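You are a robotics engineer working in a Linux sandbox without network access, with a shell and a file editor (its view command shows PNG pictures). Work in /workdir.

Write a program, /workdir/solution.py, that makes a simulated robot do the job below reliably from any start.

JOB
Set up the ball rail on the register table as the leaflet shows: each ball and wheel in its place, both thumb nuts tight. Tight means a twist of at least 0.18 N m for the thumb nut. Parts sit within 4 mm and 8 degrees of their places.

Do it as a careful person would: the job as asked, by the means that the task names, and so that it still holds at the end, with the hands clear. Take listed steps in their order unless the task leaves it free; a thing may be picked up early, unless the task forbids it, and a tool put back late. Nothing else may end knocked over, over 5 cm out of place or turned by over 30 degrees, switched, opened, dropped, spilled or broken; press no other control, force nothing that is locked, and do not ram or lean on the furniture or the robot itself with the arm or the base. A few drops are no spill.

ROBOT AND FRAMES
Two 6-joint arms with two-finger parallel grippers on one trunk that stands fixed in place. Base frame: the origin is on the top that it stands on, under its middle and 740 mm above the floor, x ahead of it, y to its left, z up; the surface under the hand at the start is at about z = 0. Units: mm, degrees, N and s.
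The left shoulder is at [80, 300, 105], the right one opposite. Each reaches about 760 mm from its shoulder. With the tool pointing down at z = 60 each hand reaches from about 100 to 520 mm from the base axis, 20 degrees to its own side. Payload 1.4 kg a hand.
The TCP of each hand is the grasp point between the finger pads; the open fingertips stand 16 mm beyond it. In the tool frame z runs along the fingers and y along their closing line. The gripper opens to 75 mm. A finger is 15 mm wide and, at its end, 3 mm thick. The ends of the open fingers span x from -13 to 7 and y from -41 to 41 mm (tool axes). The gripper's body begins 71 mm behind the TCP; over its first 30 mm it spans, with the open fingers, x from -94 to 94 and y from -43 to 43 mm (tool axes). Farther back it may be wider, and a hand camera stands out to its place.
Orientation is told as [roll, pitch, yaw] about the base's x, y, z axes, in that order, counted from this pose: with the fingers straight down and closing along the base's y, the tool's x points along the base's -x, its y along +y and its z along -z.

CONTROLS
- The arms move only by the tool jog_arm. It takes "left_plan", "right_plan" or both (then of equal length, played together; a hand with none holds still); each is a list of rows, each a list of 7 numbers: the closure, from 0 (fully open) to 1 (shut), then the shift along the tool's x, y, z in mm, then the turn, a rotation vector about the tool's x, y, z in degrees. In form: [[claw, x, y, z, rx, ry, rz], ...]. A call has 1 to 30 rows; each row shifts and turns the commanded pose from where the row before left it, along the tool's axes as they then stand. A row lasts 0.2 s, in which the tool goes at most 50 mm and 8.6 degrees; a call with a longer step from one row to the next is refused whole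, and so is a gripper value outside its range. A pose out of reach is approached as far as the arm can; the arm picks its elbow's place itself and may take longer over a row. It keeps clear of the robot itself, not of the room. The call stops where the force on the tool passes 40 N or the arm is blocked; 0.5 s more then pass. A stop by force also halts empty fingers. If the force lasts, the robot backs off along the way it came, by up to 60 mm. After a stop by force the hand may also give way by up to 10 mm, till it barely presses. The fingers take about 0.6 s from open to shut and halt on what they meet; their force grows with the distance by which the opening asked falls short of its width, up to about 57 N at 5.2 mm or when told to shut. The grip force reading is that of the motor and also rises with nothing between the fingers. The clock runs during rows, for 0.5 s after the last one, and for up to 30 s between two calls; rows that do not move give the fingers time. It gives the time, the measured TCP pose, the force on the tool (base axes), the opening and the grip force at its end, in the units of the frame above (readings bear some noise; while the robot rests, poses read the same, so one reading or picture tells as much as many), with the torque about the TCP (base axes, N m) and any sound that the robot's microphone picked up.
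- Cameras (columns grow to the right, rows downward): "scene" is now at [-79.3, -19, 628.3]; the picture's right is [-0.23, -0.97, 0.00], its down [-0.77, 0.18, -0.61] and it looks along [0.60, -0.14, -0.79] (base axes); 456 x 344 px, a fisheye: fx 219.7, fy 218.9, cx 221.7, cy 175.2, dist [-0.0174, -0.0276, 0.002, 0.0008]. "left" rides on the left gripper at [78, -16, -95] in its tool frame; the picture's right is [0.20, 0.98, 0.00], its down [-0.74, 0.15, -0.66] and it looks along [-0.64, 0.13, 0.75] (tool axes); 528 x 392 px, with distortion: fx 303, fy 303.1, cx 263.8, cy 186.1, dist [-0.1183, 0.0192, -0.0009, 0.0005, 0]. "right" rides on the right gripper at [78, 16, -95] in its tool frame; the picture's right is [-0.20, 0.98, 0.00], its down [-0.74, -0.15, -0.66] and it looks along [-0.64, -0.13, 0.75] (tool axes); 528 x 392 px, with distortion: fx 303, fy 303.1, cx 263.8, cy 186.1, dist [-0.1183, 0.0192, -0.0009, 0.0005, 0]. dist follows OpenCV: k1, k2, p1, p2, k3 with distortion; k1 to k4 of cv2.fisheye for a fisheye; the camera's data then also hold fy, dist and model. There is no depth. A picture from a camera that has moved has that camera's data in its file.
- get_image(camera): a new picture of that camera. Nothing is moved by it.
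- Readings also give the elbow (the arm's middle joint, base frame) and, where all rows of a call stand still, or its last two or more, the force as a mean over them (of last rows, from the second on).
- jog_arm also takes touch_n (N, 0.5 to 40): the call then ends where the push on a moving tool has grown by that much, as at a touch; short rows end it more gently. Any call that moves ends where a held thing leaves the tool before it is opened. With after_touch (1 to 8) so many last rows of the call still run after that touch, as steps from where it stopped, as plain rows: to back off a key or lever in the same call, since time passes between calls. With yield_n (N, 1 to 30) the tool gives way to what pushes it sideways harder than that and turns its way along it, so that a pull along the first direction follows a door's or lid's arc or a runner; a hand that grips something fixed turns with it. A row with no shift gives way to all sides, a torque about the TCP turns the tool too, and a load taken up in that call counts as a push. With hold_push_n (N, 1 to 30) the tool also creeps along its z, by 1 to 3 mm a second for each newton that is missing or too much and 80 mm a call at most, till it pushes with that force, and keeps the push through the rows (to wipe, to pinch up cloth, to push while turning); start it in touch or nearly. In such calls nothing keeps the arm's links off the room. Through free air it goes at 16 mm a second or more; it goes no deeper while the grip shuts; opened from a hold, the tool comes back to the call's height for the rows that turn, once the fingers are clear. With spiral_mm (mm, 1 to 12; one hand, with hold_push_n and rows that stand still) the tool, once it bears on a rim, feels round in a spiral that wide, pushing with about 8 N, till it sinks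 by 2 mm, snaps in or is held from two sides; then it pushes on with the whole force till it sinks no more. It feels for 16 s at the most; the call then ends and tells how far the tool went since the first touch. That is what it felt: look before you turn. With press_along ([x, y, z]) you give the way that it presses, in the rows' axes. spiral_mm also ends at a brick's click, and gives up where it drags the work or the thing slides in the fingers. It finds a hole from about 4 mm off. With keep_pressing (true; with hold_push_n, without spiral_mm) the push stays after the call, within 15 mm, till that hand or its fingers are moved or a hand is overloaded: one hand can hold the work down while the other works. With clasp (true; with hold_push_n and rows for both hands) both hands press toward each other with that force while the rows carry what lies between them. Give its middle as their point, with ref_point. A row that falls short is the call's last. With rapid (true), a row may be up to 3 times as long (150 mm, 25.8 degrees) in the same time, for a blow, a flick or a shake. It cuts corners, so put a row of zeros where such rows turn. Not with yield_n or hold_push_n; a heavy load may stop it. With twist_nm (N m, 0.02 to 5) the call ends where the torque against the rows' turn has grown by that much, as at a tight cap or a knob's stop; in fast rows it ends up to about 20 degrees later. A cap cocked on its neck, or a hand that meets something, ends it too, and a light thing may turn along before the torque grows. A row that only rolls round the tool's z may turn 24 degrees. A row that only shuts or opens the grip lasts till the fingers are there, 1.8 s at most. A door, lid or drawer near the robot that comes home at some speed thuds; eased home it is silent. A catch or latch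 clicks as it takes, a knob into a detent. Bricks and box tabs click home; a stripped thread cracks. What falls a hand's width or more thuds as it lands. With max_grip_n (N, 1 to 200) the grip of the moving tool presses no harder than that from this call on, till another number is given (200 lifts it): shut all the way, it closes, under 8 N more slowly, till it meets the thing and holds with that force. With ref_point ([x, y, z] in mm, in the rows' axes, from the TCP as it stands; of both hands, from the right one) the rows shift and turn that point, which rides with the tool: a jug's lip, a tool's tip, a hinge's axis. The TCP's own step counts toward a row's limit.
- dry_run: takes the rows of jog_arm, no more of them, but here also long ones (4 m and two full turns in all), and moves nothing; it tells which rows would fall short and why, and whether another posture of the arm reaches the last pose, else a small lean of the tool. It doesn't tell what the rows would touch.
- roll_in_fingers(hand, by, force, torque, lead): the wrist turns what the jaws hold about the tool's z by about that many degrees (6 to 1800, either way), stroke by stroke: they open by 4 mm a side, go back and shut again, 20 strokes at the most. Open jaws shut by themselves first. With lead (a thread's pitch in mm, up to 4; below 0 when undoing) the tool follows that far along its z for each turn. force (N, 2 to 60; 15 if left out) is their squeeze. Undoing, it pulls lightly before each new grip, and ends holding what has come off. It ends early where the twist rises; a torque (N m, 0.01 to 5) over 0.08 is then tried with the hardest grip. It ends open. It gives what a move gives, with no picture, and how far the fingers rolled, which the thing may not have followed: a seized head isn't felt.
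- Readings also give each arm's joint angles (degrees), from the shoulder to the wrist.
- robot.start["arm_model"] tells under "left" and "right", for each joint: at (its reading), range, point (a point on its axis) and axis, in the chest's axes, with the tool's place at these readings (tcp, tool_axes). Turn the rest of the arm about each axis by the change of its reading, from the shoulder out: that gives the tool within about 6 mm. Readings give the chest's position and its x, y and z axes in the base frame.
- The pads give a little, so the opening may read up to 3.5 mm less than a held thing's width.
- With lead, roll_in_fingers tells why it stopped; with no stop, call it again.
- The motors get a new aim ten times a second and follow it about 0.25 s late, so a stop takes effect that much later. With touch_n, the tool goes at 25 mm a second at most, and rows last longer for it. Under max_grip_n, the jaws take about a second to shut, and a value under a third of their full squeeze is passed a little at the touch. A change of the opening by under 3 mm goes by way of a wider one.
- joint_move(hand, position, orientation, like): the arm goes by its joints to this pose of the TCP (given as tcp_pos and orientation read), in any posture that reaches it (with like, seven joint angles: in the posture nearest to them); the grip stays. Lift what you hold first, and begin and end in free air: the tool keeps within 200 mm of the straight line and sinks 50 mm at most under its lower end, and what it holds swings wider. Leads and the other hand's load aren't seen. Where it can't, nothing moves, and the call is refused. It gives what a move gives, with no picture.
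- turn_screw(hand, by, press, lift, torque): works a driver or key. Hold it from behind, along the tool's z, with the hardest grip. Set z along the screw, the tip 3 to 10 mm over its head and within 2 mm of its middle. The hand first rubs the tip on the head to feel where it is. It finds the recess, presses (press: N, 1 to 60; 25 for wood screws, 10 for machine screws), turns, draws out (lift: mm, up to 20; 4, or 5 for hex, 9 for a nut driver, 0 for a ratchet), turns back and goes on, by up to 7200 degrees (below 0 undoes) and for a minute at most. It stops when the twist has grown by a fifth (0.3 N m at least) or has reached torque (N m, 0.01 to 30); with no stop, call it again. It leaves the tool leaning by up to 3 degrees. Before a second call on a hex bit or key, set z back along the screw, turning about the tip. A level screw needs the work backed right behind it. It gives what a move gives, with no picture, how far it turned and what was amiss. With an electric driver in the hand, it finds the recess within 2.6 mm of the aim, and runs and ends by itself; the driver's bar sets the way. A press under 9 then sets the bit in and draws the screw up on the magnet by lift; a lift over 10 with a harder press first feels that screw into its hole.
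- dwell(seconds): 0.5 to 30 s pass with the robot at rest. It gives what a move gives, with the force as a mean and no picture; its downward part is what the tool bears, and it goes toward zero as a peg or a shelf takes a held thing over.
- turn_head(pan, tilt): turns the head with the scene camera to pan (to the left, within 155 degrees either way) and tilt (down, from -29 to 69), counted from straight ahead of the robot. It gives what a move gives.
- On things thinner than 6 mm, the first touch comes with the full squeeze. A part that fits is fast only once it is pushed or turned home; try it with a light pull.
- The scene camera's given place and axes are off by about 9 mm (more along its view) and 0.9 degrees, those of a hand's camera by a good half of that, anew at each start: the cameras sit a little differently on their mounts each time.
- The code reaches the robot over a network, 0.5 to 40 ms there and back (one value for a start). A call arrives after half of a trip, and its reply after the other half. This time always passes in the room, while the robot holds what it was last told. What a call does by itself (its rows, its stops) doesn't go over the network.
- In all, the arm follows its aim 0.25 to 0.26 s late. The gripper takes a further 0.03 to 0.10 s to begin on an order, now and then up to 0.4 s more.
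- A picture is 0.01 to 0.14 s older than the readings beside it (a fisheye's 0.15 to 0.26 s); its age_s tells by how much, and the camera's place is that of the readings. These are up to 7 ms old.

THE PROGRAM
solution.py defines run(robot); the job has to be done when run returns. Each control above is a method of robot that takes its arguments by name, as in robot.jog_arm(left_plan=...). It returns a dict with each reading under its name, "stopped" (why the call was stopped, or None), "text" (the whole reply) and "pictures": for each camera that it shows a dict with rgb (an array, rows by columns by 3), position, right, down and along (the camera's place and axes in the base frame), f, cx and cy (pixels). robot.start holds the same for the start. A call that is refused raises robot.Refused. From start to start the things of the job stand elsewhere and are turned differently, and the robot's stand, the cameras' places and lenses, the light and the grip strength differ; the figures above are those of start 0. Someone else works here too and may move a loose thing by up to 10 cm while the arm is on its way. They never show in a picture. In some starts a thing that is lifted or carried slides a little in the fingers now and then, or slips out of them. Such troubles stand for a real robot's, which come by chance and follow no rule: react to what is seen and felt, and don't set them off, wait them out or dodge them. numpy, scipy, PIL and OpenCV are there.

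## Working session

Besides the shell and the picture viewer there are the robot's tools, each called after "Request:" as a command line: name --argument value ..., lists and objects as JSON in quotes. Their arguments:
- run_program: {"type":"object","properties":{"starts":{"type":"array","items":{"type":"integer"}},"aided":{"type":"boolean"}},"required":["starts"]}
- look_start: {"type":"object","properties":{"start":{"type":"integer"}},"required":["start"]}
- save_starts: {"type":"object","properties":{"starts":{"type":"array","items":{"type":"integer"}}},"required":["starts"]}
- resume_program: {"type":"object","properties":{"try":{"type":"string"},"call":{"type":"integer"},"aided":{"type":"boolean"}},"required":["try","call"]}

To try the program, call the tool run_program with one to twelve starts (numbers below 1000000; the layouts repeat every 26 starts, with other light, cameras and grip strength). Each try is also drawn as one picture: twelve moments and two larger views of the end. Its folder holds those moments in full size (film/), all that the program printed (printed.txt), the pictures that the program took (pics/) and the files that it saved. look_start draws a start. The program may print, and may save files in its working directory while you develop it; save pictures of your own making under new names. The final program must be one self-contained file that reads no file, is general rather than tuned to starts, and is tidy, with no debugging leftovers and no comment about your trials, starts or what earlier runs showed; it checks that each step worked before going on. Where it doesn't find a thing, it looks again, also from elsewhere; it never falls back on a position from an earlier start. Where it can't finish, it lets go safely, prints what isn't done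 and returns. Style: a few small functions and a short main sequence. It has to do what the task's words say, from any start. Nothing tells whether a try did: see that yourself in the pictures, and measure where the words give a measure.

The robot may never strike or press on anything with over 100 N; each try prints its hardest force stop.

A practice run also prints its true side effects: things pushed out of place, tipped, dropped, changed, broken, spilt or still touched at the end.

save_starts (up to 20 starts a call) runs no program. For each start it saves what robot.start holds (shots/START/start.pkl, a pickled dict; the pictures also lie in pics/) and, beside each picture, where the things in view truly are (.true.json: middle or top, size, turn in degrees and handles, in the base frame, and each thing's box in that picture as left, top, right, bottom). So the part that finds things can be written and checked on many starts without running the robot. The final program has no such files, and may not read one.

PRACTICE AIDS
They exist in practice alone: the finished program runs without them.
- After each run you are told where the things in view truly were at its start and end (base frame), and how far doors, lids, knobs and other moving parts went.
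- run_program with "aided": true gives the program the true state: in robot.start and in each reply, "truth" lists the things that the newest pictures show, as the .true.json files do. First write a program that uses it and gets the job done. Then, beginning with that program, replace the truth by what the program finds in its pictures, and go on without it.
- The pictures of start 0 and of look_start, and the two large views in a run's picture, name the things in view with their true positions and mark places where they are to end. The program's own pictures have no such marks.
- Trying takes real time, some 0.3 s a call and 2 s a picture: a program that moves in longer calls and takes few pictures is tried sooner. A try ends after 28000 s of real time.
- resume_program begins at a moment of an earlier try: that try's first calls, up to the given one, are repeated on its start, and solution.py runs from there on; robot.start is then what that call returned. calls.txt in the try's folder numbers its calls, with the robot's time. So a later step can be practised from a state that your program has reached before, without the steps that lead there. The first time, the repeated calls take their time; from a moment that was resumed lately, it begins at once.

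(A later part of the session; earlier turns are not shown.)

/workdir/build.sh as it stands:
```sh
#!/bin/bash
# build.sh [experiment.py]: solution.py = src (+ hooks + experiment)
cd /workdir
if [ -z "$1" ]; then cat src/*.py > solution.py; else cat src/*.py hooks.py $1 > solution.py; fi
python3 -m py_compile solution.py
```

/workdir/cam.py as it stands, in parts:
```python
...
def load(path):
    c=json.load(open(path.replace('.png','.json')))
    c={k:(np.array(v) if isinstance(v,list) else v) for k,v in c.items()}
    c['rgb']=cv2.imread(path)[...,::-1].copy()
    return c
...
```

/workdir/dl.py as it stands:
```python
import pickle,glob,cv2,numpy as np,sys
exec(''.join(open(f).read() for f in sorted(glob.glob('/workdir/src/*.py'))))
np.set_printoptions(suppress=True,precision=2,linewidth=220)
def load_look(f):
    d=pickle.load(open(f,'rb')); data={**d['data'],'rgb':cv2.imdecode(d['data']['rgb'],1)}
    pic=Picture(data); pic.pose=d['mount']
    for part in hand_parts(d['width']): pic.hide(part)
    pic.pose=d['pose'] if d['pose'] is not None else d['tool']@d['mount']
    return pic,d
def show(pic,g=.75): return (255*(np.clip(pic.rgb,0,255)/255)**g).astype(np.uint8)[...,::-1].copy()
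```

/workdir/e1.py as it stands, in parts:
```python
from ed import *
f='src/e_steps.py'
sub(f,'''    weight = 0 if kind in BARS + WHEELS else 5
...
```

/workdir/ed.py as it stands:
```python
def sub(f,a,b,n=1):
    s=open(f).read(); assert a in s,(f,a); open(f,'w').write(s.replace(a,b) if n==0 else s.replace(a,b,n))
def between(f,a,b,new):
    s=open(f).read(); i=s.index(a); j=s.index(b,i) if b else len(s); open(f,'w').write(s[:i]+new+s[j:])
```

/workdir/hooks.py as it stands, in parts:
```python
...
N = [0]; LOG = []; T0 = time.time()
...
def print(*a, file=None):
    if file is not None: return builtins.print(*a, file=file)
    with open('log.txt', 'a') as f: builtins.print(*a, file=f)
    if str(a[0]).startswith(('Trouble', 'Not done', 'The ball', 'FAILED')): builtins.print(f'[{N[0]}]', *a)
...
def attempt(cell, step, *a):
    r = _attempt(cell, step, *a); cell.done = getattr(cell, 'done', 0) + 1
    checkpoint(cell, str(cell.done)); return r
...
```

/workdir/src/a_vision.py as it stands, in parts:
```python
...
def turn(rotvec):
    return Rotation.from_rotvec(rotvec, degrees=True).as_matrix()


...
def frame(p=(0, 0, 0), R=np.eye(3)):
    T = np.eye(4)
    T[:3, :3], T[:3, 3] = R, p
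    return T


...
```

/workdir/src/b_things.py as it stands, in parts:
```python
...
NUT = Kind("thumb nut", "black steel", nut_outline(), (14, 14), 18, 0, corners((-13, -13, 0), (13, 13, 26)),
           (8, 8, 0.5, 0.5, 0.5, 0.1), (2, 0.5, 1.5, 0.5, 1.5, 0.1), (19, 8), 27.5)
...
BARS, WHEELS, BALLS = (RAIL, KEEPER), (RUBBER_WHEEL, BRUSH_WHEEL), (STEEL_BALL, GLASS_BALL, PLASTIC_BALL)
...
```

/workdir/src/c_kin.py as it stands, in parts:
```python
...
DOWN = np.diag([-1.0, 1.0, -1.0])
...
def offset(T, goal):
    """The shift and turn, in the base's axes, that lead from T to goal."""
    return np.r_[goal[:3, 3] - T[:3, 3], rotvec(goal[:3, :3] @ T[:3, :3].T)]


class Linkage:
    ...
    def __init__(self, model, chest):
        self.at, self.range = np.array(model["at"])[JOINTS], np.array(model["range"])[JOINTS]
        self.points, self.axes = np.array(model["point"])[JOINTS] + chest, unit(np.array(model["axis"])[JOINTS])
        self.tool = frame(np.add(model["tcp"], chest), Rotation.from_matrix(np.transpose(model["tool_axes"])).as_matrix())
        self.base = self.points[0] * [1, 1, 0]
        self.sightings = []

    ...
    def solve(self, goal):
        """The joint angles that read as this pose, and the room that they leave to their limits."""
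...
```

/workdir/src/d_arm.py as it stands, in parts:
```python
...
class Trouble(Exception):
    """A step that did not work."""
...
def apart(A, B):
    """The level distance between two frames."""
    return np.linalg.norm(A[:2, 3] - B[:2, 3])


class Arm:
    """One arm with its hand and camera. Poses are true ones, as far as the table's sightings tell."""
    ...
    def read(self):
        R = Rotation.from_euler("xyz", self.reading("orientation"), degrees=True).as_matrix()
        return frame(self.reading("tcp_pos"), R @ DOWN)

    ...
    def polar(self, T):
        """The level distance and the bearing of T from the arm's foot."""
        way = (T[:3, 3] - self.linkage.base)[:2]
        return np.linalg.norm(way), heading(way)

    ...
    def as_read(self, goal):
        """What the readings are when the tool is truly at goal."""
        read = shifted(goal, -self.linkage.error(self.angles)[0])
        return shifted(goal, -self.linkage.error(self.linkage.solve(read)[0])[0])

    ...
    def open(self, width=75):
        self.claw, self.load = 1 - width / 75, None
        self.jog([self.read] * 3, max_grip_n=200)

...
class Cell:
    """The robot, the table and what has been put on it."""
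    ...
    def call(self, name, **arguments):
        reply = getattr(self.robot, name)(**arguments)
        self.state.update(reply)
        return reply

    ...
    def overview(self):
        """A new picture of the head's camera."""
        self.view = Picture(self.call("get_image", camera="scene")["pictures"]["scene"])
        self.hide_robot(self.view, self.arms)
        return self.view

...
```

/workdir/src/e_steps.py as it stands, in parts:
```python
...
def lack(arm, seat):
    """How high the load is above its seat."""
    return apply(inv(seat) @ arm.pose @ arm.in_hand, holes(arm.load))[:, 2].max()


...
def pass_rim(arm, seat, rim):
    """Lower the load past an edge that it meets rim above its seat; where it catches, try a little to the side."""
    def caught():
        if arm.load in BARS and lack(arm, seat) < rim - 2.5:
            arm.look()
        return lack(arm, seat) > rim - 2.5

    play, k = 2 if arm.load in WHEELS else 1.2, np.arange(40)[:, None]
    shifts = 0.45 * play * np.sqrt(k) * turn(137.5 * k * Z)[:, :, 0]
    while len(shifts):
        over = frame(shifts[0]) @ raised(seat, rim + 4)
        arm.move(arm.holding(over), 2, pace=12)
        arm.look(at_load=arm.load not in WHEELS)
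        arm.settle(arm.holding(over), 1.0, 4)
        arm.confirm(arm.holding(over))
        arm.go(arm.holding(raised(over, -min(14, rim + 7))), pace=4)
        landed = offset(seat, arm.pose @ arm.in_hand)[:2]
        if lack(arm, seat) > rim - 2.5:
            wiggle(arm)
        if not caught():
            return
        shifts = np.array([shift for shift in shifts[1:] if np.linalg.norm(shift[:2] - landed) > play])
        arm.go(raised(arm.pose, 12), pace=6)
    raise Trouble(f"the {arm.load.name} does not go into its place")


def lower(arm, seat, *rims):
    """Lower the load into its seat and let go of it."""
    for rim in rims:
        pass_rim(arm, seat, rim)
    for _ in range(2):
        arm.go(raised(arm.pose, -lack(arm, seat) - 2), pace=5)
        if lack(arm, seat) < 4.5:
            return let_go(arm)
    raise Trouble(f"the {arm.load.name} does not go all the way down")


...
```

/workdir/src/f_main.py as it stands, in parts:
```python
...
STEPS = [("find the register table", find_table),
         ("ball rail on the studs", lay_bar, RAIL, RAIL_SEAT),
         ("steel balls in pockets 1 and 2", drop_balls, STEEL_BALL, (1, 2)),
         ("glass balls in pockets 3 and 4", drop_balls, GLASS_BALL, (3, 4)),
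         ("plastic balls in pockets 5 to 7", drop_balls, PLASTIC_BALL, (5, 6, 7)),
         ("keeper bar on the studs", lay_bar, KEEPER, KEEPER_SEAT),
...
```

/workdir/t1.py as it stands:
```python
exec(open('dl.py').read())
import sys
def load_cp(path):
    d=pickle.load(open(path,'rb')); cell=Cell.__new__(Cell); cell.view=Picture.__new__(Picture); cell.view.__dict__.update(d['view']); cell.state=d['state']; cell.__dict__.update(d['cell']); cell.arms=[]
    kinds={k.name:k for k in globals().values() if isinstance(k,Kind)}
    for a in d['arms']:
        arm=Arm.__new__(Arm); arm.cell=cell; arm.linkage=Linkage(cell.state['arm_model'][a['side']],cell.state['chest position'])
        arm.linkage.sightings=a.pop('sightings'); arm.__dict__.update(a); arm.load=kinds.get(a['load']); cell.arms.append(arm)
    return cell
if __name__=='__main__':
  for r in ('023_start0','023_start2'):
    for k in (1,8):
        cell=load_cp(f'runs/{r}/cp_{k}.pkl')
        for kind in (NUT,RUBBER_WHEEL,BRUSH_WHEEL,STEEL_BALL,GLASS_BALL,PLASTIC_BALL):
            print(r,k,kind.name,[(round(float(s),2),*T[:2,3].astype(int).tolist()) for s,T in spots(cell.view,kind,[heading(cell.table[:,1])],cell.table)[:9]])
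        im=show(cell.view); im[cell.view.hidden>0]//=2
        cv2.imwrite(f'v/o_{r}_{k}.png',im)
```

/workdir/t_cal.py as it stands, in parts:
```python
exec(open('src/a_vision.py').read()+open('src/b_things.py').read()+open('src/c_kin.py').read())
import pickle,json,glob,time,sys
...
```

```bash
cd /workdir; cat > t18.py <<'E'
exec(open('t1.py').read().split("if __name__")[0])
import re,os
rows=[]
for r in sorted(glob.glob('runs/035_*')+glob.glob('runs/029_*')+glob.glob('runs/027_*')):
    if not os.path.exists(r+'/cp_3.pkl') or not os.path.exists(r+'/moves.txt'): continue
    cell=load_cp(r+'/cp_3.pkl')
    for l in open(r+'/moves.txt'):
        m=re.match(r'\[(\d+)\] (\w) (\S+) goal \[(.*?)\] \[(.*?)\] miss \[(.*?)\]',l)
        if not m or m[3] not in('move<pick','travel<pick','move<pass_rim','move<lower','move<put_ball','travel<carry','move<put_wheel','settle<move'): continue
        p,rv,ms=(np.array(m[i].split(),float) for i in (4,5,6))
        arm=cell.arms[m[2]=='r']; T=frame(p,turn(rv)@DOWN)
        if arm.polar(T)[0]<390: continue
        q,room=arm.linkage.solve(arm.as_read(T))
        rows.append((q[2],room,np.hypot(*ms[:2]),ms[2],arm.polar(T)[0]))
print(arm.linkage.range)
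rows=np.array(rows)
for a in range(0,70,4):
    s=rows[(rows[:,0]>=a)&(rows[:,0]<a+4)]
    if len(s): print(a,len(s),'room',s[:,1].min().round(),'lat',np.percentile(s[:,2],[50,90,100]).round(1),'r',s[:,4].mean().round())
E
python3 t18.py
```

```text
[[-148.  173.]
 [ -88.  118.]
 [   2.  175.]
 [ -88.   88.]
 [   2.  178.]
 [-118.  118.]]
20 4 room 5.0 lat [ 8.8 23.7 27.5] r 490.0
24 1 room 4.0 lat [0.1 0.1 0.1] r 481.0
28 3 room 5.0 lat [16.8 23.1 24.7] r 483.0
32 24 room 2.0 lat [ 1.3 14.2 33.5] r 470.0
36 38 room 2.0 lat [ 1.   8.3 16. ] r 474.0
40 62 room 3.0 lat [ 1.1  2.3 23.8] r 466.0
44 74 room 3.0 lat [1.  2.  2.7] r 461.0
48 95 room 4.0 lat [0.9 1.7 3.3] r 454.0
52 37 room 9.0 lat [0.7 1.6 2.8] r 449.0
56 34 room 4.0 lat [0.9 1.8 3.3] r 433.0
60 45 room 7.0 lat [1.1 1.9 3. ] r 419.0
64 34 room 11.0 lat [0.8 1.8 2.8] r 406.0
68 19 room 9.0 lat [1.  1.9 3. ] r 407.0
```

```bash
cd /workdir; awk -F'[][]' '($2>=111 && $2<=117)||($2>=173 && $2<=178)' runs/035_start40/moves.txt | cut -c1-170;  awk -F'[][]' '$2>=66 && $2<=73' runs/035_start26/moves.txt | cut -c1-170; grep -A14 -E "^ +\[(289|29[0-9])\] fit held" runs/035_start41/log.txt | grep -E "lack|held|wiggle" | awk '!s[$0]++' | cut -c1-140
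```

```text
[112] r move<put_ball goal [311.4 -47.5  54.4] [ 0.  0. 88.] miss [-0.1 -1.4 -1.3  0.1  0.1 -0. ] F [2.  2.9 0.3] w 20.5
[113] r move<put_ball goal [311.4 -47.5  44.4] [ 0.  0. 88.] miss [ 0.2  0.7 -0.9  0.1  0.1  0.2] F [-0.6  0.2  0.6] w 20.5
[115] r move<let_go goal [310.5 -48.8  78.5] [-0. -0. 88.] miss [ 1.1  1.  29.1  0.5 -0.5 -0. ] F [-0.7  0.   0.4] w 30.8
[116] r settle<move goal [310.5 -48.8  78.5] [-0. -0. 88.] miss [-0.4  0.5  2.1  0.1 -0.1  0.1] F [1.6 2.3 0.9] w 30.8
[117] r travel<look_at goal [285.1 -72.4 100. ] [ 0.  0. 45.] miss [ 0.6 -1.  -1.4 -0.3  0.2 -0.2] F [3.6 5.  1.7] w 75.1
[173] l move<put_ball goal [309.7 -73.8  52.7] [ -0.  -0. -92.] miss [ 1.   0.3 -1.  -0.3 -0.1  0.1] F [-0.2  0.2 -0.9] w 20.5
[174] l move<put_ball goal [309.7 -73.8  42.7] [ -0.  -0. -92.] miss [-0.5  0.1 -0.7 -0.1 -0.1  0. ] F [ 0.4 -0.5  1.8] w 20.5
[176] l move<let_go goal [310.6 -74.   77.7] [ -1.  -4. -92.] miss [-0.4  0.2 19.5 -1.7 -1.2  0.1] F [ 4.  -7.8  2. ] w 30.8
[177] l settle<move goal [310.6 -74.   77.7] [ -1.  -4. -92.] miss [ 0.7 -1.5  4.  -0.6 -0.4 -0.1] F [ 0.2  0.5 -0.7] w 30.8
[178] l travel<look_at goal [237.8  33.9 100. ] [  0.   0. -56.] miss [ 1.1  0.8 -2.1  0.2  0.3  0.6] F [-1.3  2.5 -1.4] w 75.1
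[67] l move<let_go goal [279.1  48.3  79.6] [ -0.   0. -90.] miss [-0.8 -0.7  4.8 -0.4 -0.3  0.1] F [ 2.1 -3.2  0.1] w 31.5
[68] l travel<look_at goal [265.9  61.1 100. ] [  0.   0. -49.] miss [ 2.6  1.5 -1.3  0.1  0.   0.6] F [-2.9  4.1 -1.3] w 74.9
[70] l travel<look_at goal [ 84.1  24.7 100. ] [  0.   0. -85.] miss [-8.1 -0.2 -1.   0.3  0.3 -1.3] F [ 0.9  2.2 -1.7] w 74.9
[72] l travel<park goal [290. 370. 115.] [0. 0. 0.] miss [ 2.9 -0.4 -0.7 -0.1 -0.4 -0.1] F [-2.1 -0.7 -1.4] w 74.9
[73] r travel<look_at goal [ 188.6 -174.3  100. ] [  0.   0. 134.] miss [ 0.7 -1.8 -1.6 -0.2 -0.1 -0. ] F [2.  1.7 0. ] w 74.9
   [290] fit held_black n=154 share 0.65 step [ 1.02  0.06  0.47  0.15 -0.5  -0.  ]
   [293] lack (6.2, array([ 0.7,  1.3,  6.2,  0. , -0.2, -0.1]))
   [294] wiggle ('thumb nut', array([ 314.14, -215.91,   50.24]))
   [294] lack (6.2, array([ 1.1,  0.8,  6.2,  0. , -0.8,  0.2]))
   [297] fit held_black n=154 share 0.65 step [-0.09  0.04  0.13  0.11 -0.11  0.  ]
   [299] lack (6.4, array([ 1.3,  0.7,  6.4,  0.4, -0.4, -0.1]))
   [300] wiggle ('thumb nut', array([ 314.4 , -215.72,   50.47]))
   [300] lack (6.5, array([ 1.4,  1. ,  6.5,  0.3, -0.6,  0.2]))
   [303] fit held_black n=154 share 0.66 step [ 0.04  0.02 -0.06  0.07  0.03  0.  ]
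   [304] lack (6.7, array([ 1.6,  0.5,  6.7,  0.3, -0.3,  0.1]))
   [305] wiggle ('thumb nut', array([ 314.84, -216.21,   50.63]))
   [305] lack (6.6, array([ 1.8,  0.5,  6.6,  0.2, -0.3,  0.2]))
   [308] fit held_black n=154 share 0.66 step [-0.07  0.01  0.07  0.06 -0.05  0.  ]
   [309] lack (0.9, array([-1.6, -0.6,  0.9,  0.1, -0.1, -0.3]))
```

```bash
cd /workdir; awk -F'[][]' '($2>=288 && $2<=310)' runs/035_start41/moves.txt | cut -c1-170; awk -F'[][]' '($2>=368 && $2<=392)' runs/035_start40/moves.txt | cut -c1-170
```

```text
[288] r move<pass_rim goal [ 311.8 -217.4   77.3] [  2. -10.  18.] miss [-2.1 -0.4 -2.2 -0.1  0.   0.1] F [-0.5  0.4  1.5] w 26.5
[289] r settle<move goal [ 311.8 -217.4   77.3] [  2. -10.  18.] miss [ 0.7  0.4  1.2  0.1 -0.3  0.1] F [ 0.2  0.3 -0.3] w 26.5
[291] r settle<pass_rim goal [ 311.  -217.6   76.8] [ 2. -9. 18.] miss [ 1.   0.6  1.   0.2  0.3 -0.1] F [ 0.9 -0.6  0.2] w 26.5
[292] r settle<pass_rim goal [ 311.  -217.6   76.8] [ 2. -9. 18.] miss [-0.3  0.4 -0.6 -0.1  0.4  0.2] F [-1.3 -0.4 -0.6] w 26.5
[293] r pass_rim<lower goal [ 311.  -217.6   63.8] [ 2. -9. 18.] miss [-0.6 -1.2 -9.2 -0.   0.2  0.1] F [ 1.4  0.  10.2] w 26.5
[295] r pass_rim<lower goal [ 311.8 -216.8   85. ] [  2. -10.  18.] miss [ 0.8  1.   8.5  0.1 -0.5  0.1] F [-1.8 -0.7 -0.8] w 26.5
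[296] r move<pass_rim goal [ 310.6 -217.3   76.8] [ 2. -9. 18.] miss [ 0.6 -1.5  0.7  0.  -0.4 -0.1] F [-0.8 -1.2 -2.6] w 26.5
[298] r settle<pass_rim goal [ 310.7 -217.2   76.7] [ 2. -9. 18.] miss [ 0.1  0.3  0.5 -0.2 -0.2  0.2] F [-0.3  0.2  0.5] w 26.5
[299] r pass_rim<lower goal [ 310.7 -217.2   63.7] [ 2. -9. 18.] miss [-1.5 -0.2 -9.4 -0.4  0.4  0.1] F [3.  0.4 6.9] w 26.5
[301] r pass_rim<lower goal [ 312.3 -216.7   85.1] [  2. -10.  18.] miss [ 1.   0.9  9.   0.3 -0.5  0.3] F [-3.7 -2.3 -3.1] w 26.5
[302] r move<pass_rim goal [ 311.2 -218.3   76.7] [ 2. -9. 18.] miss [ 0.2 -0.6  0.5 -0.1  0.  -0. ] F [-2.6 -0.7 -1.7] w 26.5
[304] r pass_rim<lower goal [ 311.1 -218.4   63.8] [ 2. -9. 18.] miss [-1.4 -1.1 -9.7 -0.3  0.3 -0.1] F [1.6 1.1 8.1] w 26.5
[306] r pass_rim<lower goal [ 312.8 -217.1   85.4] [  2. -10.  18.] miss [ 2.1  0.6  8.2  0.2 -0.6 -0.1] F [-0.8 -0.5 -1.9] w 26.5
[307] r move<pass_rim goal [ 310.  -217.8   76.8] [ 2. -9. 18.] miss [-0.7 -0.5  0.5  0.1 -0.   0.2] F [3.3 1.  0. ] w 26.5
[309] r pass_rim<lower goal [ 310.1 -217.7   63.7] [ 2. -9. 18.] miss [ 0.6  0.5 -3.9 -0.1  0.1  0.3] F [0.  0.1 3.8] w 26.5
[310] r lower<g goal [ 309.5 -218.2   64.7] [ 2. -9. 18.] miss [ 0.   0.3 -2.8 -0.   0.1  0.1] F [0.6 0.4 5.9] w 26.5
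[369] r settle<pass_rim goal [ 308.1 -160.6   79.8] [ 0.  0. 29.] miss [ 1.2 -0.1  1.2 -0.  -0.4  0.2] F [-1.7 -0.1 -0.1] w 26.7
[370] r settle<pass_rim goal [ 308.1 -160.6   79.8] [ 0.  0. 29.] miss [-0.3 -0.4  0.7  0.3 -0.   0.2] F [-2.1 -0.8 -1.2] w 26.7
[371] r pass_rim<lower goal [ 308.1 -160.6   66.8] [ 0.  0. 29.] miss [-1.1 -0.6 -9.   0.1  0.4  0.1] F [2.3 2.2 7.7] w 26.7
[373] r pass_rim<lower goal [ 308.7 -160.2   87.6] [ 0. -0. 30.] miss [ 0.1  0.6  9.   0.4 -0.5  0. ] F [-3.9 -3.4 -0.9] w 26.7
[374] r move<pass_rim goal [ 307.7 -160.2   79.8] [ 0.  0. 29.] miss [-0.4  0.3  1.1 -0.1 -0.   0.1] F [-0.4 -1.1  0. ] w 26.7
[376] r settle<pass_rim goal [ 307.9 -160.1   79.7] [-0.  0. 29.] miss [ 0.1  0.9  0.4 -0.2  0.1  0.1] F [-1.  -1.5 -2.7] w 26.7
[377] r pass_rim<lower goal [ 307.9 -160.1   66.7] [-0.  0. 29.] miss [-0.6 -1.2 -9.3 -0.1 -0.1 -0.1] F [1.4 0.9 5.5] w 26.7
[379] r pass_rim<lower goal [ 308.4 -159.3   87.8] [-0.  0. 30.] miss [ 0.6  0.   7.   0.2 -0.2  0.2] F [-2.6 -2.1 -0.8] w 26.7
[380] r move<pass_rim goal [ 308.3 -161.2   79.7] [-0.  0. 29.] miss [-0.7 -1.  -0.9 -0.1 -0.1 -0. ] F [-0.5  0.5  0. ] w 26.7
[382] r settle<pass_rim goal [ 308.4 -161.2   79.6] [-0.  0. 29.] miss [ 0.8 -0.6  1.2  0.1 -0.2  0.2] F [0.8 0.  0.4] w 26.7
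[383] r settle<pass_rim goal [ 308.4 -161.2   79.6] [-0.  0. 29.] miss [ 0.4 -0.1  1.3  0.1 -0.2  0.3] F [1.3 0.9 0.5] w 26.7
[384] r settle<pass_rim goal [ 308.4 -161.2   79.6] [-0.  0. 29.] miss [ 0.1 -0.3  1.3  0.1 -0.1 -0.2] F [0.5 0.1 0. ] w 26.7
[385] r settle<pass_rim goal [ 308.4 -161.2   79.6] [-0.  0. 29.] miss [-0.7  1.1 -0.4 -0.2  0.1 -0.1] F [1.9 1.2 0.2] w 26.7
[386] r pass_rim<lower goal [ 308.4 -161.2   66.6] [-0.  0. 29.] miss [-0.5 -0.3 -9.2 -0.4  0.9 -0. ] F [0.9 0.2 7. ] w 26.7
[388] r pass_rim<lower goal [ 308.8 -161.1   87.6] [ 0. -1. 29.] miss [ 1.3  0.4  7.2  0.2 -0.4  0. ] F [-1.6 -0.8  0. ] w 26.7
[389] r move<pass_rim goal [ 307.3 -160.7   79.6] [-0.  0. 29.] miss [-0.3  0.2  0.1 -0.2  0.2  0.2] F [-1.4 -0.9 -0.2] w 26.7
[391] r pass_rim<lower goal [ 307.2 -160.6   66.6] [-0.  0. 29.] miss [ 0.3  0.1 -3.6 -0.  -0.1  0.3] F [ 0.5 -0.1  2.7] w 26.7
[392] r lower<g goal [ 307.  -160.7   67.6] [-0.  1. 29.] miss [ 0.2 -0.2 -2.  -0.  -0.  -0.2] F [-2.2 -1.4  2.2] w 26.7
```

```bash
cd /workdir; python3 - <<'E'
from ed import *
f='src/e_steps.py'
sub(f,"shifts = np.array([shift for shift in shifts[1:] if np.linalg.norm(shift[:2] - landed) > play])","shifts = [shift for shift in shifts if min(apart(frame(shift) @ seat, T) for T in (over, landed)) > play]")
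sub(f,"landed = offset(seat, arm.pose @ arm.in_hand)[:2]","landed = arm.pose @ arm.in_hand")
sub(f,"if lack(arm, seat) < 4.5:","if lack(arm, seat) < 7:")
f='src/c_kin.py'
sub(f,"""        self.points, self.axes = np.array(model["point"])""","""        self.range[2, 0] = 44  # with a straighter elbow the arm cannot be steered finely
        self.points, self.axes = np.array(model["point"])""")
E
grep -n "self.range" src/c_kin.py; python3 -c "
import pickle; d=pickle.load(open('shots/1/start.pkl','rb')); print(d['arm_model']['left']['range'])"
```

```text
29:        self.at, self.range = np.array(model["at"])[JOINTS], np.array(model["range"])[JOINTS]
30:        self.range[2, 0] = 44  # with a straighter elbow the arm cannot be steered finely
59:                return q, min(np.min(q - self.range[:, 0]), np.min(self.range[:, 1] - q))
[[-148.0, 173.0], [-88.0, 118.0], [0.0, 0.0], [2.0, 175.0], [-88.0, 88.0], [2.0, 178.0], [-118.0, 118.0]]
```

```bash
cd /workdir; cat > x7.py <<'E'
STEPS[:] = [s for s in STEPS if s[1] is not tighten_nut]
_jog = Arm.jog
DROPS = {}
def jog(self, way, **options):
    who = [sys._getframe(i).f_code.co_name for i in range(1, 6)]
    if self.load and self.load in DROPS and not options and ('travel' in who or 'carry' in who or 'rise' in who):
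        if DROPS[self.load] < len(way):
            k = DROPS.pop(self.load); _jog(self, way[:k + 1])
            builtins.print(f'[{N[0]}] DROP', self.load.name, (self.pose @ self.in_hand)[:3, 3].round())
            c = 1 - (self.load.width + 8) / 75
            self.cell.call('jog_arm', **{self.side + '_plan': [[c, 0, 0, 0, 0, 0, 0]] * 4 + [[1, 0, 0, 0, 0, 0, 0]] * 3})
            raise Trouble('injected: the held thing left the tool')
        DROPS[self.load] -= len(way)
    return _jog(self, way, **options)
Arm.jog = jog
def run(robot):
    rng = np.random.default_rng(int(abs(robot.start['left_tcp_pos'][2] * 1000 + robot.start['right_tcp_pos'][2] * 10)))
    for kind in (BARS[rng.integers(2)], BALLS[rng.integers(3)], NUT, WHEELS[rng.integers(2)]): DROPS[kind] = int(rng.integers(1, 10))
    cell = Cell(robot)
    for step in STEPS:
        if not attempt(cell, *step[1:]):
            builtins.print('FAILED', step[0])
            if step[1] is lay_bar: break
    attempt(cell, clear_hands); cell.overview()
E
./build.sh x7.py
```

```text
(no output)
```

Request:
run_program --starts '[40,52,53,54,55,56]'

```text
start 40: the program ran to its end; ended at 1055 s after 848 calls; force stops 0; side effects: rail ball2 broken; picture: runs/036_start40/film.png
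truly, at the start (base frame, mm): ball rail middle [364.0, -351.0, 13.0], turned -5.0 degrees; keeper bar middle [376.0, 283.0, 3.0], turned -5.0 degrees; rubber wheel middle [403.0, -241.0, 22.0], turned -90.0 degrees; brush wheel middle [403.0, -161.0, 22.0], turned -90.0 degrees; thumb nut middle [432.0, 198.0, 13.0], turned 169.0 degrees; thumb nut middle [410.0, 3.0, 13.0], turned -177.0 degrees; colour strip middle [270.0, 375.0, 14.0], turned 0.0 degrees; post nut middle [395.0, 485.0, 12.0], turned -180.0 degrees; colour strip middle [270.0, 450.0, 14.0], turned 0.0 degrees; orange ink can middle [645.0, 285.0, 46.0], turned -80.0 degrees; post nut middle [395.0, 550.0, 12.0], turned -180.0 degrees; green ink can middle [635.0, 420.0, 46.0], turned -87.0 degrees; colour strip middle [270.0, 525.0, 14.0], turned 0.0 degrees; leaflet middle [570.0, -67.0, 133.0], turned -96.0 degrees; front cover middle [270.0, 600.0, 14.0], turned 0.0 degrees
truly, at the end (base frame, mm): ball rail middle [305.0, -40.0, 28.0], turned 90.0 degrees; keeper bar middle [305.0, -40.0, 35.0], turned -90.0 degrees; rubber wheel middle [303.0, 124.0, 34.0], turned -90.0 degrees; brush wheel middle [305.0, -206.0, 34.0], turned -90.0 degrees; thumb nut middle [305.0, 75.0, 57.0], turned -157.0 degrees; thumb nut middle [305.0, -155.0, 57.0], turned 113.0 degrees; colour strip middle [270.0, 375.0, 14.0], turned 0.0 degrees; colour strip middle [270.0, 450.0, 14.0], turned 0.0 degrees; colour strip middle [270.0, 525.0, 14.0], turned 0.0 degrees; post nut middle [395.0, 485.0, 12.0], turned -180.0 degrees; post nut middle [395.0, 550.0, 12.0], turned -180.0 degrees; front cover middle [270.0, 600.0, 14.0], turned 0.0 degrees; green ink can middle [635.0, 420.0, 46.0], turned -87.0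 degrees; orange ink can middle [645.0, 285.0, 46.0], turned -80.0 degrees; leaflet middle [570.0, -67.0, 133.0], turned -96.0 degrees; back cover middle [380.0, 750.0, 31.0], turned -90.0 degrees
[139] DROP glass ball [211. 165.  61.]
[140] Trouble: injected: the held thing left the tool
[244] Trouble: no glass ball is to be seen
[324] Trouble: no glass ball is to be seen
[404] Trouble: no glass ball is to be seen
[482] Trouble: no glass ball is to be seen
[562] Trouble: no glass ball is to be seen
FAILED glass balls in pockets 3 and 4
[634] DROP keeper bar [387. 284.  59.]
[635] Trouble: injected: the held thing left the tool
[685] DROP thumb nut [445. 187.  32.]
[686] Trouble: injected: the held thing left the tool
[766] DROP rubber wheel [ 399. -250.   39.]
[767] Trouble: injected: the held thing left the tool
[803] Trouble: the rubber wheel is not in its place

start 52: the program ran to its end; ended at 979 s after 809 calls; force stops 1, the hardest at 40 N; side effects: none; picture: runs/036_start52/film.png
truly, at the start (base frame, mm): ball rail middle [288.0, -379.0, 13.0], turned 4.0 degrees; keeper bar middle [285.0, 240.0, 15.0], turned 0.0 degrees; steel ball middle [147.0, -186.0, 16.0], turned -90.0 degrees; steel ball middle [147.0, 125.0, 16.0], turned -90.0 degrees; glass ball middle [147.0, 167.0, 16.0], turned -90.0 degrees; glass ball middle [147.0, -270.0, 16.0], turned -90.0 degrees; plastic ball middle [147.0, -144.0, 16.0], turned -90.0 degrees; plastic ball middle [147.0, 83.0, 16.0], turned -90.0 degrees; plastic ball middle [147.0, -228.0, 16.0], turned -90.0 degrees; rubber wheel middle [353.0, -241.0, 22.0], turned -90.0 degrees; brush wheel middle [353.0, -161.0, 22.0], turned -90.0 degrees; thumb nut middle [349.0, 155.0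, 13.0], turned -157.0 degrees; thumb nut middle [358.0, 62.0, 13.0], turned 164.0 degrees; orange ink can middle [595.0, 285.0, 46.0], turned -80.0 degrees; colour strip middle [220.0, 375.0, 14.0], turned 0.0 degrees; post nut middle [345.0, 485.0, 12.0], turned -180.0 degrees
truly, at the end (base frame, mm): ball rail middle [255.0, -39.0, 28.0], turned 90.0 degrees; keeper bar middle [255.0, -40.0, 35.0], turned -90.0 degrees; steel ball middle [255.0, 16.0, 23.0], turned -26.0 degrees; steel ball middle [256.0, 45.0, 23.0], turned -113.0 degrees; glass ball middle [-77.0, 1121.0, 11.0], turned -132.0 degrees; rubber wheel middle [254.0, 126.0, 34.0], turned -90.0 degrees; brush wheel middle [255.0, -204.0, 34.0], turned -90.0 degrees; thumb nut middle [255.0, 75.0, 57.0], turned -164.0 degrees; thumb nut middle [255.0, -155.0, 57.0], turned 150.0 degrees; colour strip middle [220.0, 375.0, 14.0], turned 0.0 degrees; colour strip middle [220.0, 450.0, 14.0], turned 0.0 degrees; post nut middle [345.0, 485.0, 12.0], turned -180.0 degrees; green ink can middle [585.0, 420.0, 46.0], turned -87.0 degrees; orange ink can middle [595.0, 285.0, 46.0], turned -80.0 degrees; leaflet middle [515.0, -30.0, 133.0], turned -96.0 degrees
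[34] DROP ball rail [ 285. -379.   32.]
[35] Trouble: injected: the held thing left the tool
[136] DROP glass ball [148. 161.  70.]
[137] Trouble: injected: the held thing left the tool
[240] Trouble: no glass ball is to be seen
[316] Trouble: no glass ball is to be seen
[392] Trouble: no glass ball is to be seen
[468] Trouble: no glass ball is to be seen
[544] Trouble: no glass ball is to be seen
FAILED glass balls in pockets 3 and 4
[645] DROP thumb nut [345. 155.  34.]
[646] Trouble: injected: the held thing left the tool
[760] DROP brush wheel [ 347. -162.   37.]
[761] Trouble: injected: the held thing left the tool
[769] Trouble: the right arm was stopped in row 1 (right hand): the force on the tool passed its limit at 40 N (the readings are from after the stop); the commanded pose is now the measured one

start 53: the program ran to its end; ended at 468 s after 361 calls; force stops 0; side effects: none; picture: runs/036_start53/film.png
truly, at the start (base frame, mm): ball rail middle [312.0, -358.0, 13.0], turned 1.0 degrees; keeper bar middle [265.0, 291.0, 3.0], turned 8.0 degrees; glass ball middle [147.0, -270.0, 16.0], turned -90.0 degrees; plastic ball middle [147.0, -228.0, 16.0], turned -90.0 degrees; rubber wheel middle [353.0, -241.0, 22.0], turned -90.0 degrees; brush wheel middle [353.0, -161.0, 22.0], turned -90.0 degrees; thumb nut middle [364.0, 140.0, 13.0], turned 162.0 degrees; thumb nut middle [361.0, 78.0, 13.0], turned -171.0 degrees; orange ink can middle [595.0, 285.0, 46.0], turned -80.0 degrees; colour strip middle [220.0, 375.0, 14.0], turned 0.0 degrees; post nut middle [345.0, 485.0, 12.0], turned -180.0 degrees; green ink can middle [585.0, 420.0, 46.0], turned -87.0 degrees; colour strip middle [220.0, 450.0, 14.0], turned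 0.0 degrees; leaflet middle [521.0, -22.0, 133.0], turned -97.0 degrees; colour strip middle [220.0, 525.0, 14.0], turned 0.0 degrees; front cover middle [220.0, 600.0, 14.0], turned 0.0 degrees
truly, at the end (base frame, mm): ball rail middle [254.0, -41.0, 28.0], turned 90.0 degrees; keeper bar middle [195.0, 306.0, 3.0], turned 8.0 degrees; steel ball middle [255.0, 16.0, 23.0], turned -10.0 degrees; steel ball middle [255.0, 43.0, 23.0], turned 66.0 degrees; glass ball middle [255.0, -12.0, 23.0], turned -134.0 degrees; glass ball middle [254.0, -41.0, 23.0], turned 6.0 degrees; plastic ball middle [255.0, -97.0, 23.0], turned -74.0 degrees; plastic ball middle [255.0, -69.0, 23.0], turned -115.0 degrees; plastic ball middle [255.0, -124.0, 23.0], turned -5.0 degrees; rubber wheel middle [353.0, -241.0, 22.0], turned -90.0 degrees; brush wheel middle [353.0, -161.0, 22.0], turned -90.0 degrees; thumb nut middle [364.0, 140.0, 13.0], turned 162.0 degrees; thumb nut middle [361.0, 78.0, 13.0], turned -171.0 degrees; colour strip middle [220.0, 375.0, 14.0], turned 0.0 degrees; colour strip middle [220.0, 450.0, 14.0], turned 0.0 degrees; colour strip middle [220.0, 525.0, 14.0], turned 0.0 degrees
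[31] DROP ball rail [ 329. -356.   13.]
[32] Trouble: injected: the held thing left the tool
[81] DROP steel ball [168. 129.  37.]
[82] Trouble: injected: the held thing left the tool
[290] Trouble: the keeper bar has been moved
[305] Trouble: the left hand cannot grip the keeper bar
[318] Trouble: the left hand cannot grip the keeper bar
[331] Trouble: the left hand cannot grip the keeper bar
[344] Trouble: the left hand cannot grip the keeper bar
[357] Trouble: the left hand cannot grip the keeper bar
FAILED keeper bar on the studs

start 54: the program ran to its end; ended at 1072 s after 820 calls; force stops 0; side effects: rail ball1 on the floor; picture: runs/036_start54/film.png
truly, at the start (base frame, mm): ball rail middle [363.0, -411.0, 13.0], turned 0.0 degrees; keeper bar middle [275.0, 240.0, 3.0], turned 14.0 degrees; steel ball middle [197.0, -236.0, 16.0], turned -90.0 degrees; steel ball middle [197.0, 75.0, 16.0], turned -90.0 degrees; glass ball middle [197.0, 117.0, 16.0], turned -90.0 degrees; glass ball middle [197.0, -320.0, 16.0], turned -90.0 degrees; plastic ball middle [197.0, -194.0, 16.0], turned -90.0 degrees; plastic ball middle [197.0, 33.0, 16.0], turned -90.0 degrees; plastic ball middle [197.0, -278.0, 16.0], turned -90.0 degrees; rubber wheel middle [403.0, -291.0, 22.0], turned -90.0 degrees; brush wheel middle [403.0, -211.0, 22.0], turned -90.0 degrees; thumb nut middle [416.0, 131.0, 13.0], turned -169.0 degrees; thumb nut middle [440.0, -27.0, 13.0], turned -164.0 degrees; colour strip middle [270.0, 325.0, 14.0], turned 0.0 degrees; post nut middle [395.0, 435.0, 12.0], turned -180.0 degrees; colour strip middle [270.0, 400.0, 14.0], turned 0.0 degrees
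truly, at the end (base frame, mm): ball rail middle [305.0, -89.0, 28.0], turned 90.0 degrees; keeper bar middle [305.0, -90.0, 35.0], turned -90.0 degrees; steel ball middle [305.0, -33.0, 23.0], turned -105.0 degrees; glass ball middle [306.0, -61.0, 23.0], turned -123.0 degrees; rubber wheel middle [305.0, 75.0, 34.0], turned -90.0 degrees; brush wheel middle [306.0, -254.0, 34.0], turned -90.0 degrees; thumb nut middle [305.0, 25.0, 57.0], turned 167.0 degrees; thumb nut middle [305.0, -205.0, 57.0], turned 91.0 degrees; colour strip middle [270.0, 400.0, 14.0], turned 0.0 degrees; colour strip middle [270.0, 325.0, 14.0], turned 0.0 degrees; colour strip middle [270.0, 475.0, 14.0], turned 0.0 degrees; green ink can middle [635.0, 370.0, 46.0], turned -87.0 degrees; leaflet middle [599.0, -123.0, 133.0], turned -93.0 degrees; orange ink can middle [645.0, 235.0, 46.0], turned -80.0 degrees; leaflet middle [604.0, 700.0, 133.0], turned -90.0 degrees
[70] DROP steel ball [185.  68.  33.]
[71] Trouble: injected: the held thing left the tool
[128] Trouble: the fingers missed the steel ball
[221] Trouble: no steel ball is to be seen
[315] Trouble: no steel ball is to be seen
[406] Trouble: no steel ball is to be seen
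[498] Trouble: no steel ball is to be seen
FAILED steel balls in pockets 1 and 2
[609] DROP keeper bar [264. 233.  51.]
[610] Trouble: injected: the held thing left the tool
[662] DROP thumb nut [404. 120.  24.]
[663] Trouble: injected: the held thing left the tool
[769] DROP brush wheel [ 390. -220.   72.]
[770] Trouble: injected: the held thing left the tool

start 55: the program ran to its end; ended at 959 s after 752 calls; force stops 0; side effects: none; picture: runs/036_start55/film.png
truly, at the start (base frame, mm): ball rail middle [233.0, -379.0, 13.0], turned 0.0 degrees; keeper bar middle [263.0, 287.0, 3.0], turned 6.0 degrees; steel ball middle [147.0, 125.0, 16.0], turned -90.0 degrees; glass ball middle [147.0, 167.0, 16.0], turned -90.0 degrees; plastic ball middle [147.0, 83.0, 16.0], turned -90.0 degrees; rubber wheel middle [353.0, -241.0, 22.0], turned -90.0 degrees; brush wheel middle [353.0, -161.0, 22.0], turned -90.0 degrees; thumb nut middle [351.0, 176.0, 13.0], turned 178.0 degrees; thumb nut middle [358.0, 119.0, 13.0], turned -148.0 degrees; orange ink can middle [595.0, 285.0, 46.0], turned -80.0 degrees; colour strip middle [220.0, 375.0, 14.0], turned 0.0 degrees; post nut middle [345.0, 485.0, 12.0], turned -180.0 degrees; green ink can middle [585.0, 420.0, 46.0], turned -87.0 degrees; colour strip middle [220.0, 450.0, 14.0], turned 0.0 degrees; leaflet middle [520.0, -62.0, 133.0], turned -84.0 degrees; post nut middle [345.0, 550.0, 12.0], turned -180.0 degrees
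truly, at the end (base frame, mm): ball rail middle [255.0, -40.0, 28.0], turned 90.0 degrees; keeper bar middle [255.0, -39.0, 35.0], turned -90.0 degrees; steel ball middle [255.0, 16.0, 23.0], turned -33.0 degrees; steel ball middle [254.0, 45.0, 23.0], turned 144.0 degrees; rubber wheel middle [253.0, 126.0, 34.0], turned -90.0 degrees; brush wheel middle [411.0, -165.0, 17.0], turned -83.0 degrees; thumb nut middle [255.0, 75.0, 57.0], turned 109.0 degrees; thumb nut middle [255.0, -155.0, 57.0], turned 171.0 degrees; colour strip middle [220.0, 375.0, 14.0], turned 0.0 degrees; colour strip middle [220.0, 450.0, 14.0], turned 0.0 degrees; green ink can middle [585.0, 420.0, 46.0], turned -87.0 degrees; orange ink can middle [595.0, 285.0, 46.0], turned -80.0 degrees; leaflet middle [520.0, -62.0, 133.0], turned -84.0 degrees
[32] DROP ball rail [ 310. -371.   27.]
[33] Trouble: injected: the held thing left the tool
[82] DROP steel ball [194.  95.  73.]
[83] Trouble: injected: the held thing left the tool
[285] DROP thumb nut [364. 184.  30.]
[286] Trouble: injected: the held thing left the tool
[404] DROP brush wheel [ 365. -154.   72.]
[405] Trouble: injected: the held thing left the tool
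[475] Trouble: no brush wheel is to be seen
[545] Trouble: no brush wheel is to be seen
[617] Trouble: no brush wheel is to be seen
[685] Trouble: no brush wheel is to be seen
[749] Trouble: no brush wheel is to be seen
FAILED brush wheel in the right fork

start 56: the program ran to its end; ended at 1863 s after 1435 calls; force stops 0; side effects: none; picture: runs/036_start56/film.png
truly, at the start (base frame, mm): ball rail middle [296.0, -365.0, 13.0], turned 9.0 degrees; keeper bar middle [285.0, 240.0, 15.0], turned 0.0 degrees; steel ball middle [147.0, -186.0, 16.0], turned -90.0 degrees; steel ball middle [147.0, 125.0, 16.0], turned -90.0 degrees; glass ball middle [147.0, 167.0, 16.0], turned -90.0 degrees; glass ball middle [147.0, -270.0, 16.0], turned -90.0 degrees; plastic ball middle [147.0, -144.0, 16.0], turned -90.0 degrees; plastic ball middle [147.0, 83.0, 16.0], turned -90.0 degrees; plastic ball middle [147.0, -228.0, 16.0], turned -90.0 degrees; rubber wheel middle [353.0, -241.0, 22.0], turned -90.0 degrees; brush wheel middle [353.0, -161.0, 22.0], turned -90.0 degrees; thumb nut middle [331.0, 188.0, 13.0], turned -170.0 degrees; thumb nut middle [378.0, 40.0, 13.0], turned -154.0 degrees; orange ink can middle [595.0, 285.0, 46.0], turned -80.0 degrees; colour strip middle [220.0, 375.0, 14.0], turned 0.0 degrees; post nut middle [345.0, 485.0, 12.0], turned -180.0 degrees
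truly, at the end (base frame, mm): ball rail middle [255.0, -40.0, 28.0], turned 90.0 degrees; keeper bar middle [255.0, -40.0, 35.0], turned -90.0 degrees; steel ball middle [254.0, 15.0, 23.0], turned -87.0 degrees; steel ball middle [255.0, 44.0, 23.0], turned -118.0 degrees; glass ball middle [254.0, -12.0, 23.0], turned -140.0 degrees; glass ball middle [255.0, -39.0, 23.0], turned -80.0 degrees; plastic ball middle [255.0, -95.0, 23.0], turned -80.0 degrees; plastic ball middle [255.0, -68.0, 23.0], turned -111.0 degrees; plastic ball middle [254.0, -125.0, 23.0], turned -26.0 degrees; rubber wheel middle [384.0, -224.0, 17.0], turned -120.0 degrees; brush wheel middle [255.0, -206.0, 34.0], turned -90.0 degrees; thumb nut middle [365.0, 156.0, 13.0], turned 1.0 degrees; thumb nut middle [255.0, 75.0, 57.0], turned -119.0 degrees; colour strip middle [220.0, 375.0, 14.0], turned 0.0 degrees; colour strip middle [220.0, 450.0, 14.0], turned 0.0 degrees; post nut middle [345.0, 550.0, 12.0], turned -180.0 degrees
[120] DROP glass ball [ 141. -251.   64.]
[121] Trouble: injected: the held thing left the tool
[289] DROP keeper bar [281. 260.  43.]
[290] Trouble: injected: the held thing left the tool
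[341] DROP thumb nut [303. 174.  63.]
[342] Trouble: injected: the held thing left the tool
[474] Trouble: no thumb nut is to be seen
[567] Trouble: no thumb nut is to be seen
[664] Trouble: no thumb nut is to be seen
[756] Trouble: no thumb nut is to be seen
[849] Trouble: no thumb nut is to be seen
[942] Trouble: no thumb nut is to be seen
FAILED right thumb nut on its stud
[962] DROP rubber wheel [ 344. -208.  109.]
[963] Trouble: injected: the held thing left the tool
[1053] Trouble: no rubber wheel is to be seen
[1141] Trouble: no rubber wheel is to be seen
[1227] Trouble: no rubber wheel is to be seen
[1313] Trouble: no rubber wheel is to be seen
[1401] Trouble: no rubber wheel is to be seen
FAILED rubber wheel in the left fork
```

```bash
cd /workdir; awk -F'[][]' '($2>=757 && $2<=775)' runs/036_start52/moves.txt | cut -c1-170; awk -F'[][]' '($2>=757 && $2<=775)' runs/036_start52/log.txt | grep -v "so far" | cut -c1-150; echo; awk -F'[][]' '($2>=785 && $2<=812)' runs/036_start40/log.txt | grep -v sight| cut -c1-150; echo;  awk -F'[][]' '($2>=118 && $2<=128)' runs/036_start54/log.txt | cut -c1-150; awk -F'[][]' '($2>=118 && $2<=130)' runs/036_start54/moves.txt | cut -c1-170; ls runs/036_start54/f12[0-9]*
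```

```text
[757] r move<pick goal [ 349.3 -161.1   65.9] [ 0.  0. 91.] miss [ 0.7 -0.6 -1.5 -0.   0.1  0.3] F [ 1.2 -0.6  1.6] w 25.9
[758] r move<pick goal [ 349.1 -161.1   45.9] [ 0.  0. 91.] miss [-0.2 -0.5 -0.2 -0.1 -0.  -0.3] F [-1.4 -0.6  1.4] w 25.9
[761] r rise<pick goal [ 348.7 -160.9   68.5] [ 1.  1. 92.] miss [ 0.2  0.8  7.5  0.2  0.  -0.1] F [ 0.6 -0.2  1. ] w 13.3
[762] r rise<clear_hands goal [ 348.5 -161.7   86. ] [ 0.  1. 92.] miss [ 0.4 -0.3  1.4  0.1 -0.3  0. ] F [-1.7 -1.3 -3. ] w 13.3
[763] r travel<carry goal [ 349.2 -160.9  124.6] [ 1.  1. 92.] miss [ 0.5  1.2  0.9  0.  -0.1  0. ] F [ 0.6 -0.5 -1.3] w 13.3
[765] r move<set_down goal [ 349.1 -159.1   60. ] [ 1.  0. 92.] miss [-1.9 -1.  -5.3 -0.3  0.5  0. ] F [4.6 0.6 1.8] w 13.3
[766] r settle<move goal [ 349.1 -159.1   60. ] [ 1.  0. 92.] miss [-0.5 -0.4 -1.3  0.   0.2  0.1] F [-2.3 -1.8  0.2] w 13.3
[767] r move<set_down goal [ 349.1 -159.1   44. ] [ 1.  0. 92.] miss [ -0.5   0.8 -16.2   0.2   1.1   0.1] F [ 1.1  2.2 11.8] w 13.3
[768] r settle<move goal [ 349.1 -159.1   44. ] [ 1.  0. 92.] miss [ -0.    0.5 -15.7   0.1   1.3   0.2] F [-0.4  0.  17.2] w 13.3
[771] r move<let_go goal [ 347.5 -161.2   78.1] [ 0.  0. 92.] miss [ 1.   1.1  4.8  0.3 -0.5  0. ] F [ 0.1 -0.3 -1.8] w 38.9
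[773] r travel<park goal [ 290. -370.  115.] [0. 0. 0.] miss [ 1.  -1.3  1.8 -0.3  0.3  0.1] F [ 2.1 -1.3  0.9] w 74.9
   [764] fit held_orange n=74 share 0.52 step [-1.81 -0.03 -0.49  0.04  0.   -0.01]
   [764] fit sight n=2160 share 0.44 step [-0.64 -0.74 -0.7  -0.12  0.13  0.01]
   [769] ! stopped in row 1 (right hand): the force on the tool passed its limit at 40 N (the readings are from after the stop); the commanded pose is

   [789] fit held_black n=74 share 0.95 step [-0.26 -0.27 -1.19  0.11  0.    0.08]
   [792] lack (16.8, array([-0.1, -0.7, 16.8, -0.3,  0.2, -0.1]))
   [792] lack (16.8, array([-0.1, -0.7, 16.8, -0.3,  0.2, -0.1]))
   [797] lack (8.2, array([-0.2, -0.6,  8.2,  0. , -0.1, -0.1]))
   [798] wiggle ('rubber wheel', array([316.19, 117.82,  35.35]))
   [798] lack (1.4, array([-0.6, -0.9,  1.4, -0.2,  0. ,  0. ]))
   [798] lack (1.4, array([-0.6, -0.9,  1.4, -0.2,  0. ,  0. ]))
   [799] lack (0.5, array([ 0.2, -1.4,  0.5, -0.1,  0. , -0.1]))
   [801] lower 
   [803] fit in_place_black n=74 share 0.53 step [-4.94  2.06 -0.04  0.7  -0.    1.49]
   [803] in_place ('rubber wheel', False)
   [809] fit in_place_black n=74 share 0.65 step [-0.85  0.7  -0.12  0.3  -0.    1.11]
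   [809] in_place ('rubber wheel', True)

   [118] fit sight n=1772 share 0.73 step [-0.06  0.07 -0.2   0.14  0.1   0.08]
   [118] ball examine_steel share 0.74 step [ 0.6   1.09 -0.  ]
   [119] choose_grip ('left', 'steel ball', array([186.91,  44.6 ,  16.  ]), 'lean 20 roll 0')
   [122] fit sight n=1772 share 0.64 step [ 0.25 -0.06  0.1  -0.4   0.06  0.04]
   [122] ball pick_steel share 0.72 step [ 4.7  -0.16  0.02]
   [128] ! stopped in row 1 (left hand): the held thing left the tool; the commanded pose is now the measured one
[120] l travel<pick goal [179.9  58.7  59.2] [-11. -18. -63.] miss [ 0.3 -0.6 -2.2 -0.1  0.2 -0.2] F [1.  0.4 1.1] w 22.2
[123] l move<pick goal [184.1  49.8  45.1] [-11. -18. -63.] miss [ 0.4 -0.  -1.4 -0.4  0.1  0.2] F [0.4 1.1 0.9] w 36.2
[124] l move<pick goal [187.2  43.7  26.4] [-11. -18. -63.] miss [ 1.3 -1.3  0.6 -0.2 -0.2  0.2] F [-1.8 -0.5  1.8] w 36.2
[125] l settle<move goal [187.2  43.7  26.4] [-11. -18. -63.] miss [ 1.2 -1.   0.4 -0.1 -0.3 -0.1] F [-0.1 -2.2  2.8] w 36.2
[126] l settle<move goal [187.2  43.7  26.4] [-11. -18. -63.] miss [ 0.8 -1.2  0.5 -0.2 -0.6 -0.2] F [-1.6  1.3  0.6] w 36.2
[127] l settle<move goal [187.2  43.7  26.4] [-11. -18. -63.] miss [ 1.3 -0.8  0.5 -0.2 -0.1 -0. ] F [0.  0.7 2.4] w 36.2
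[130] l move<let_go goal [171.8  55.9  59.6] [-12. -15. -64.] miss [-0.7  0.7  3.2  0.1  0.2 -0.1] F [-0.8  1.1 -1.8] w 11.0
runs/036_start54/f122_105_sight.jpg
runs/036_start54/f122_106_pick_steel.jpg
```

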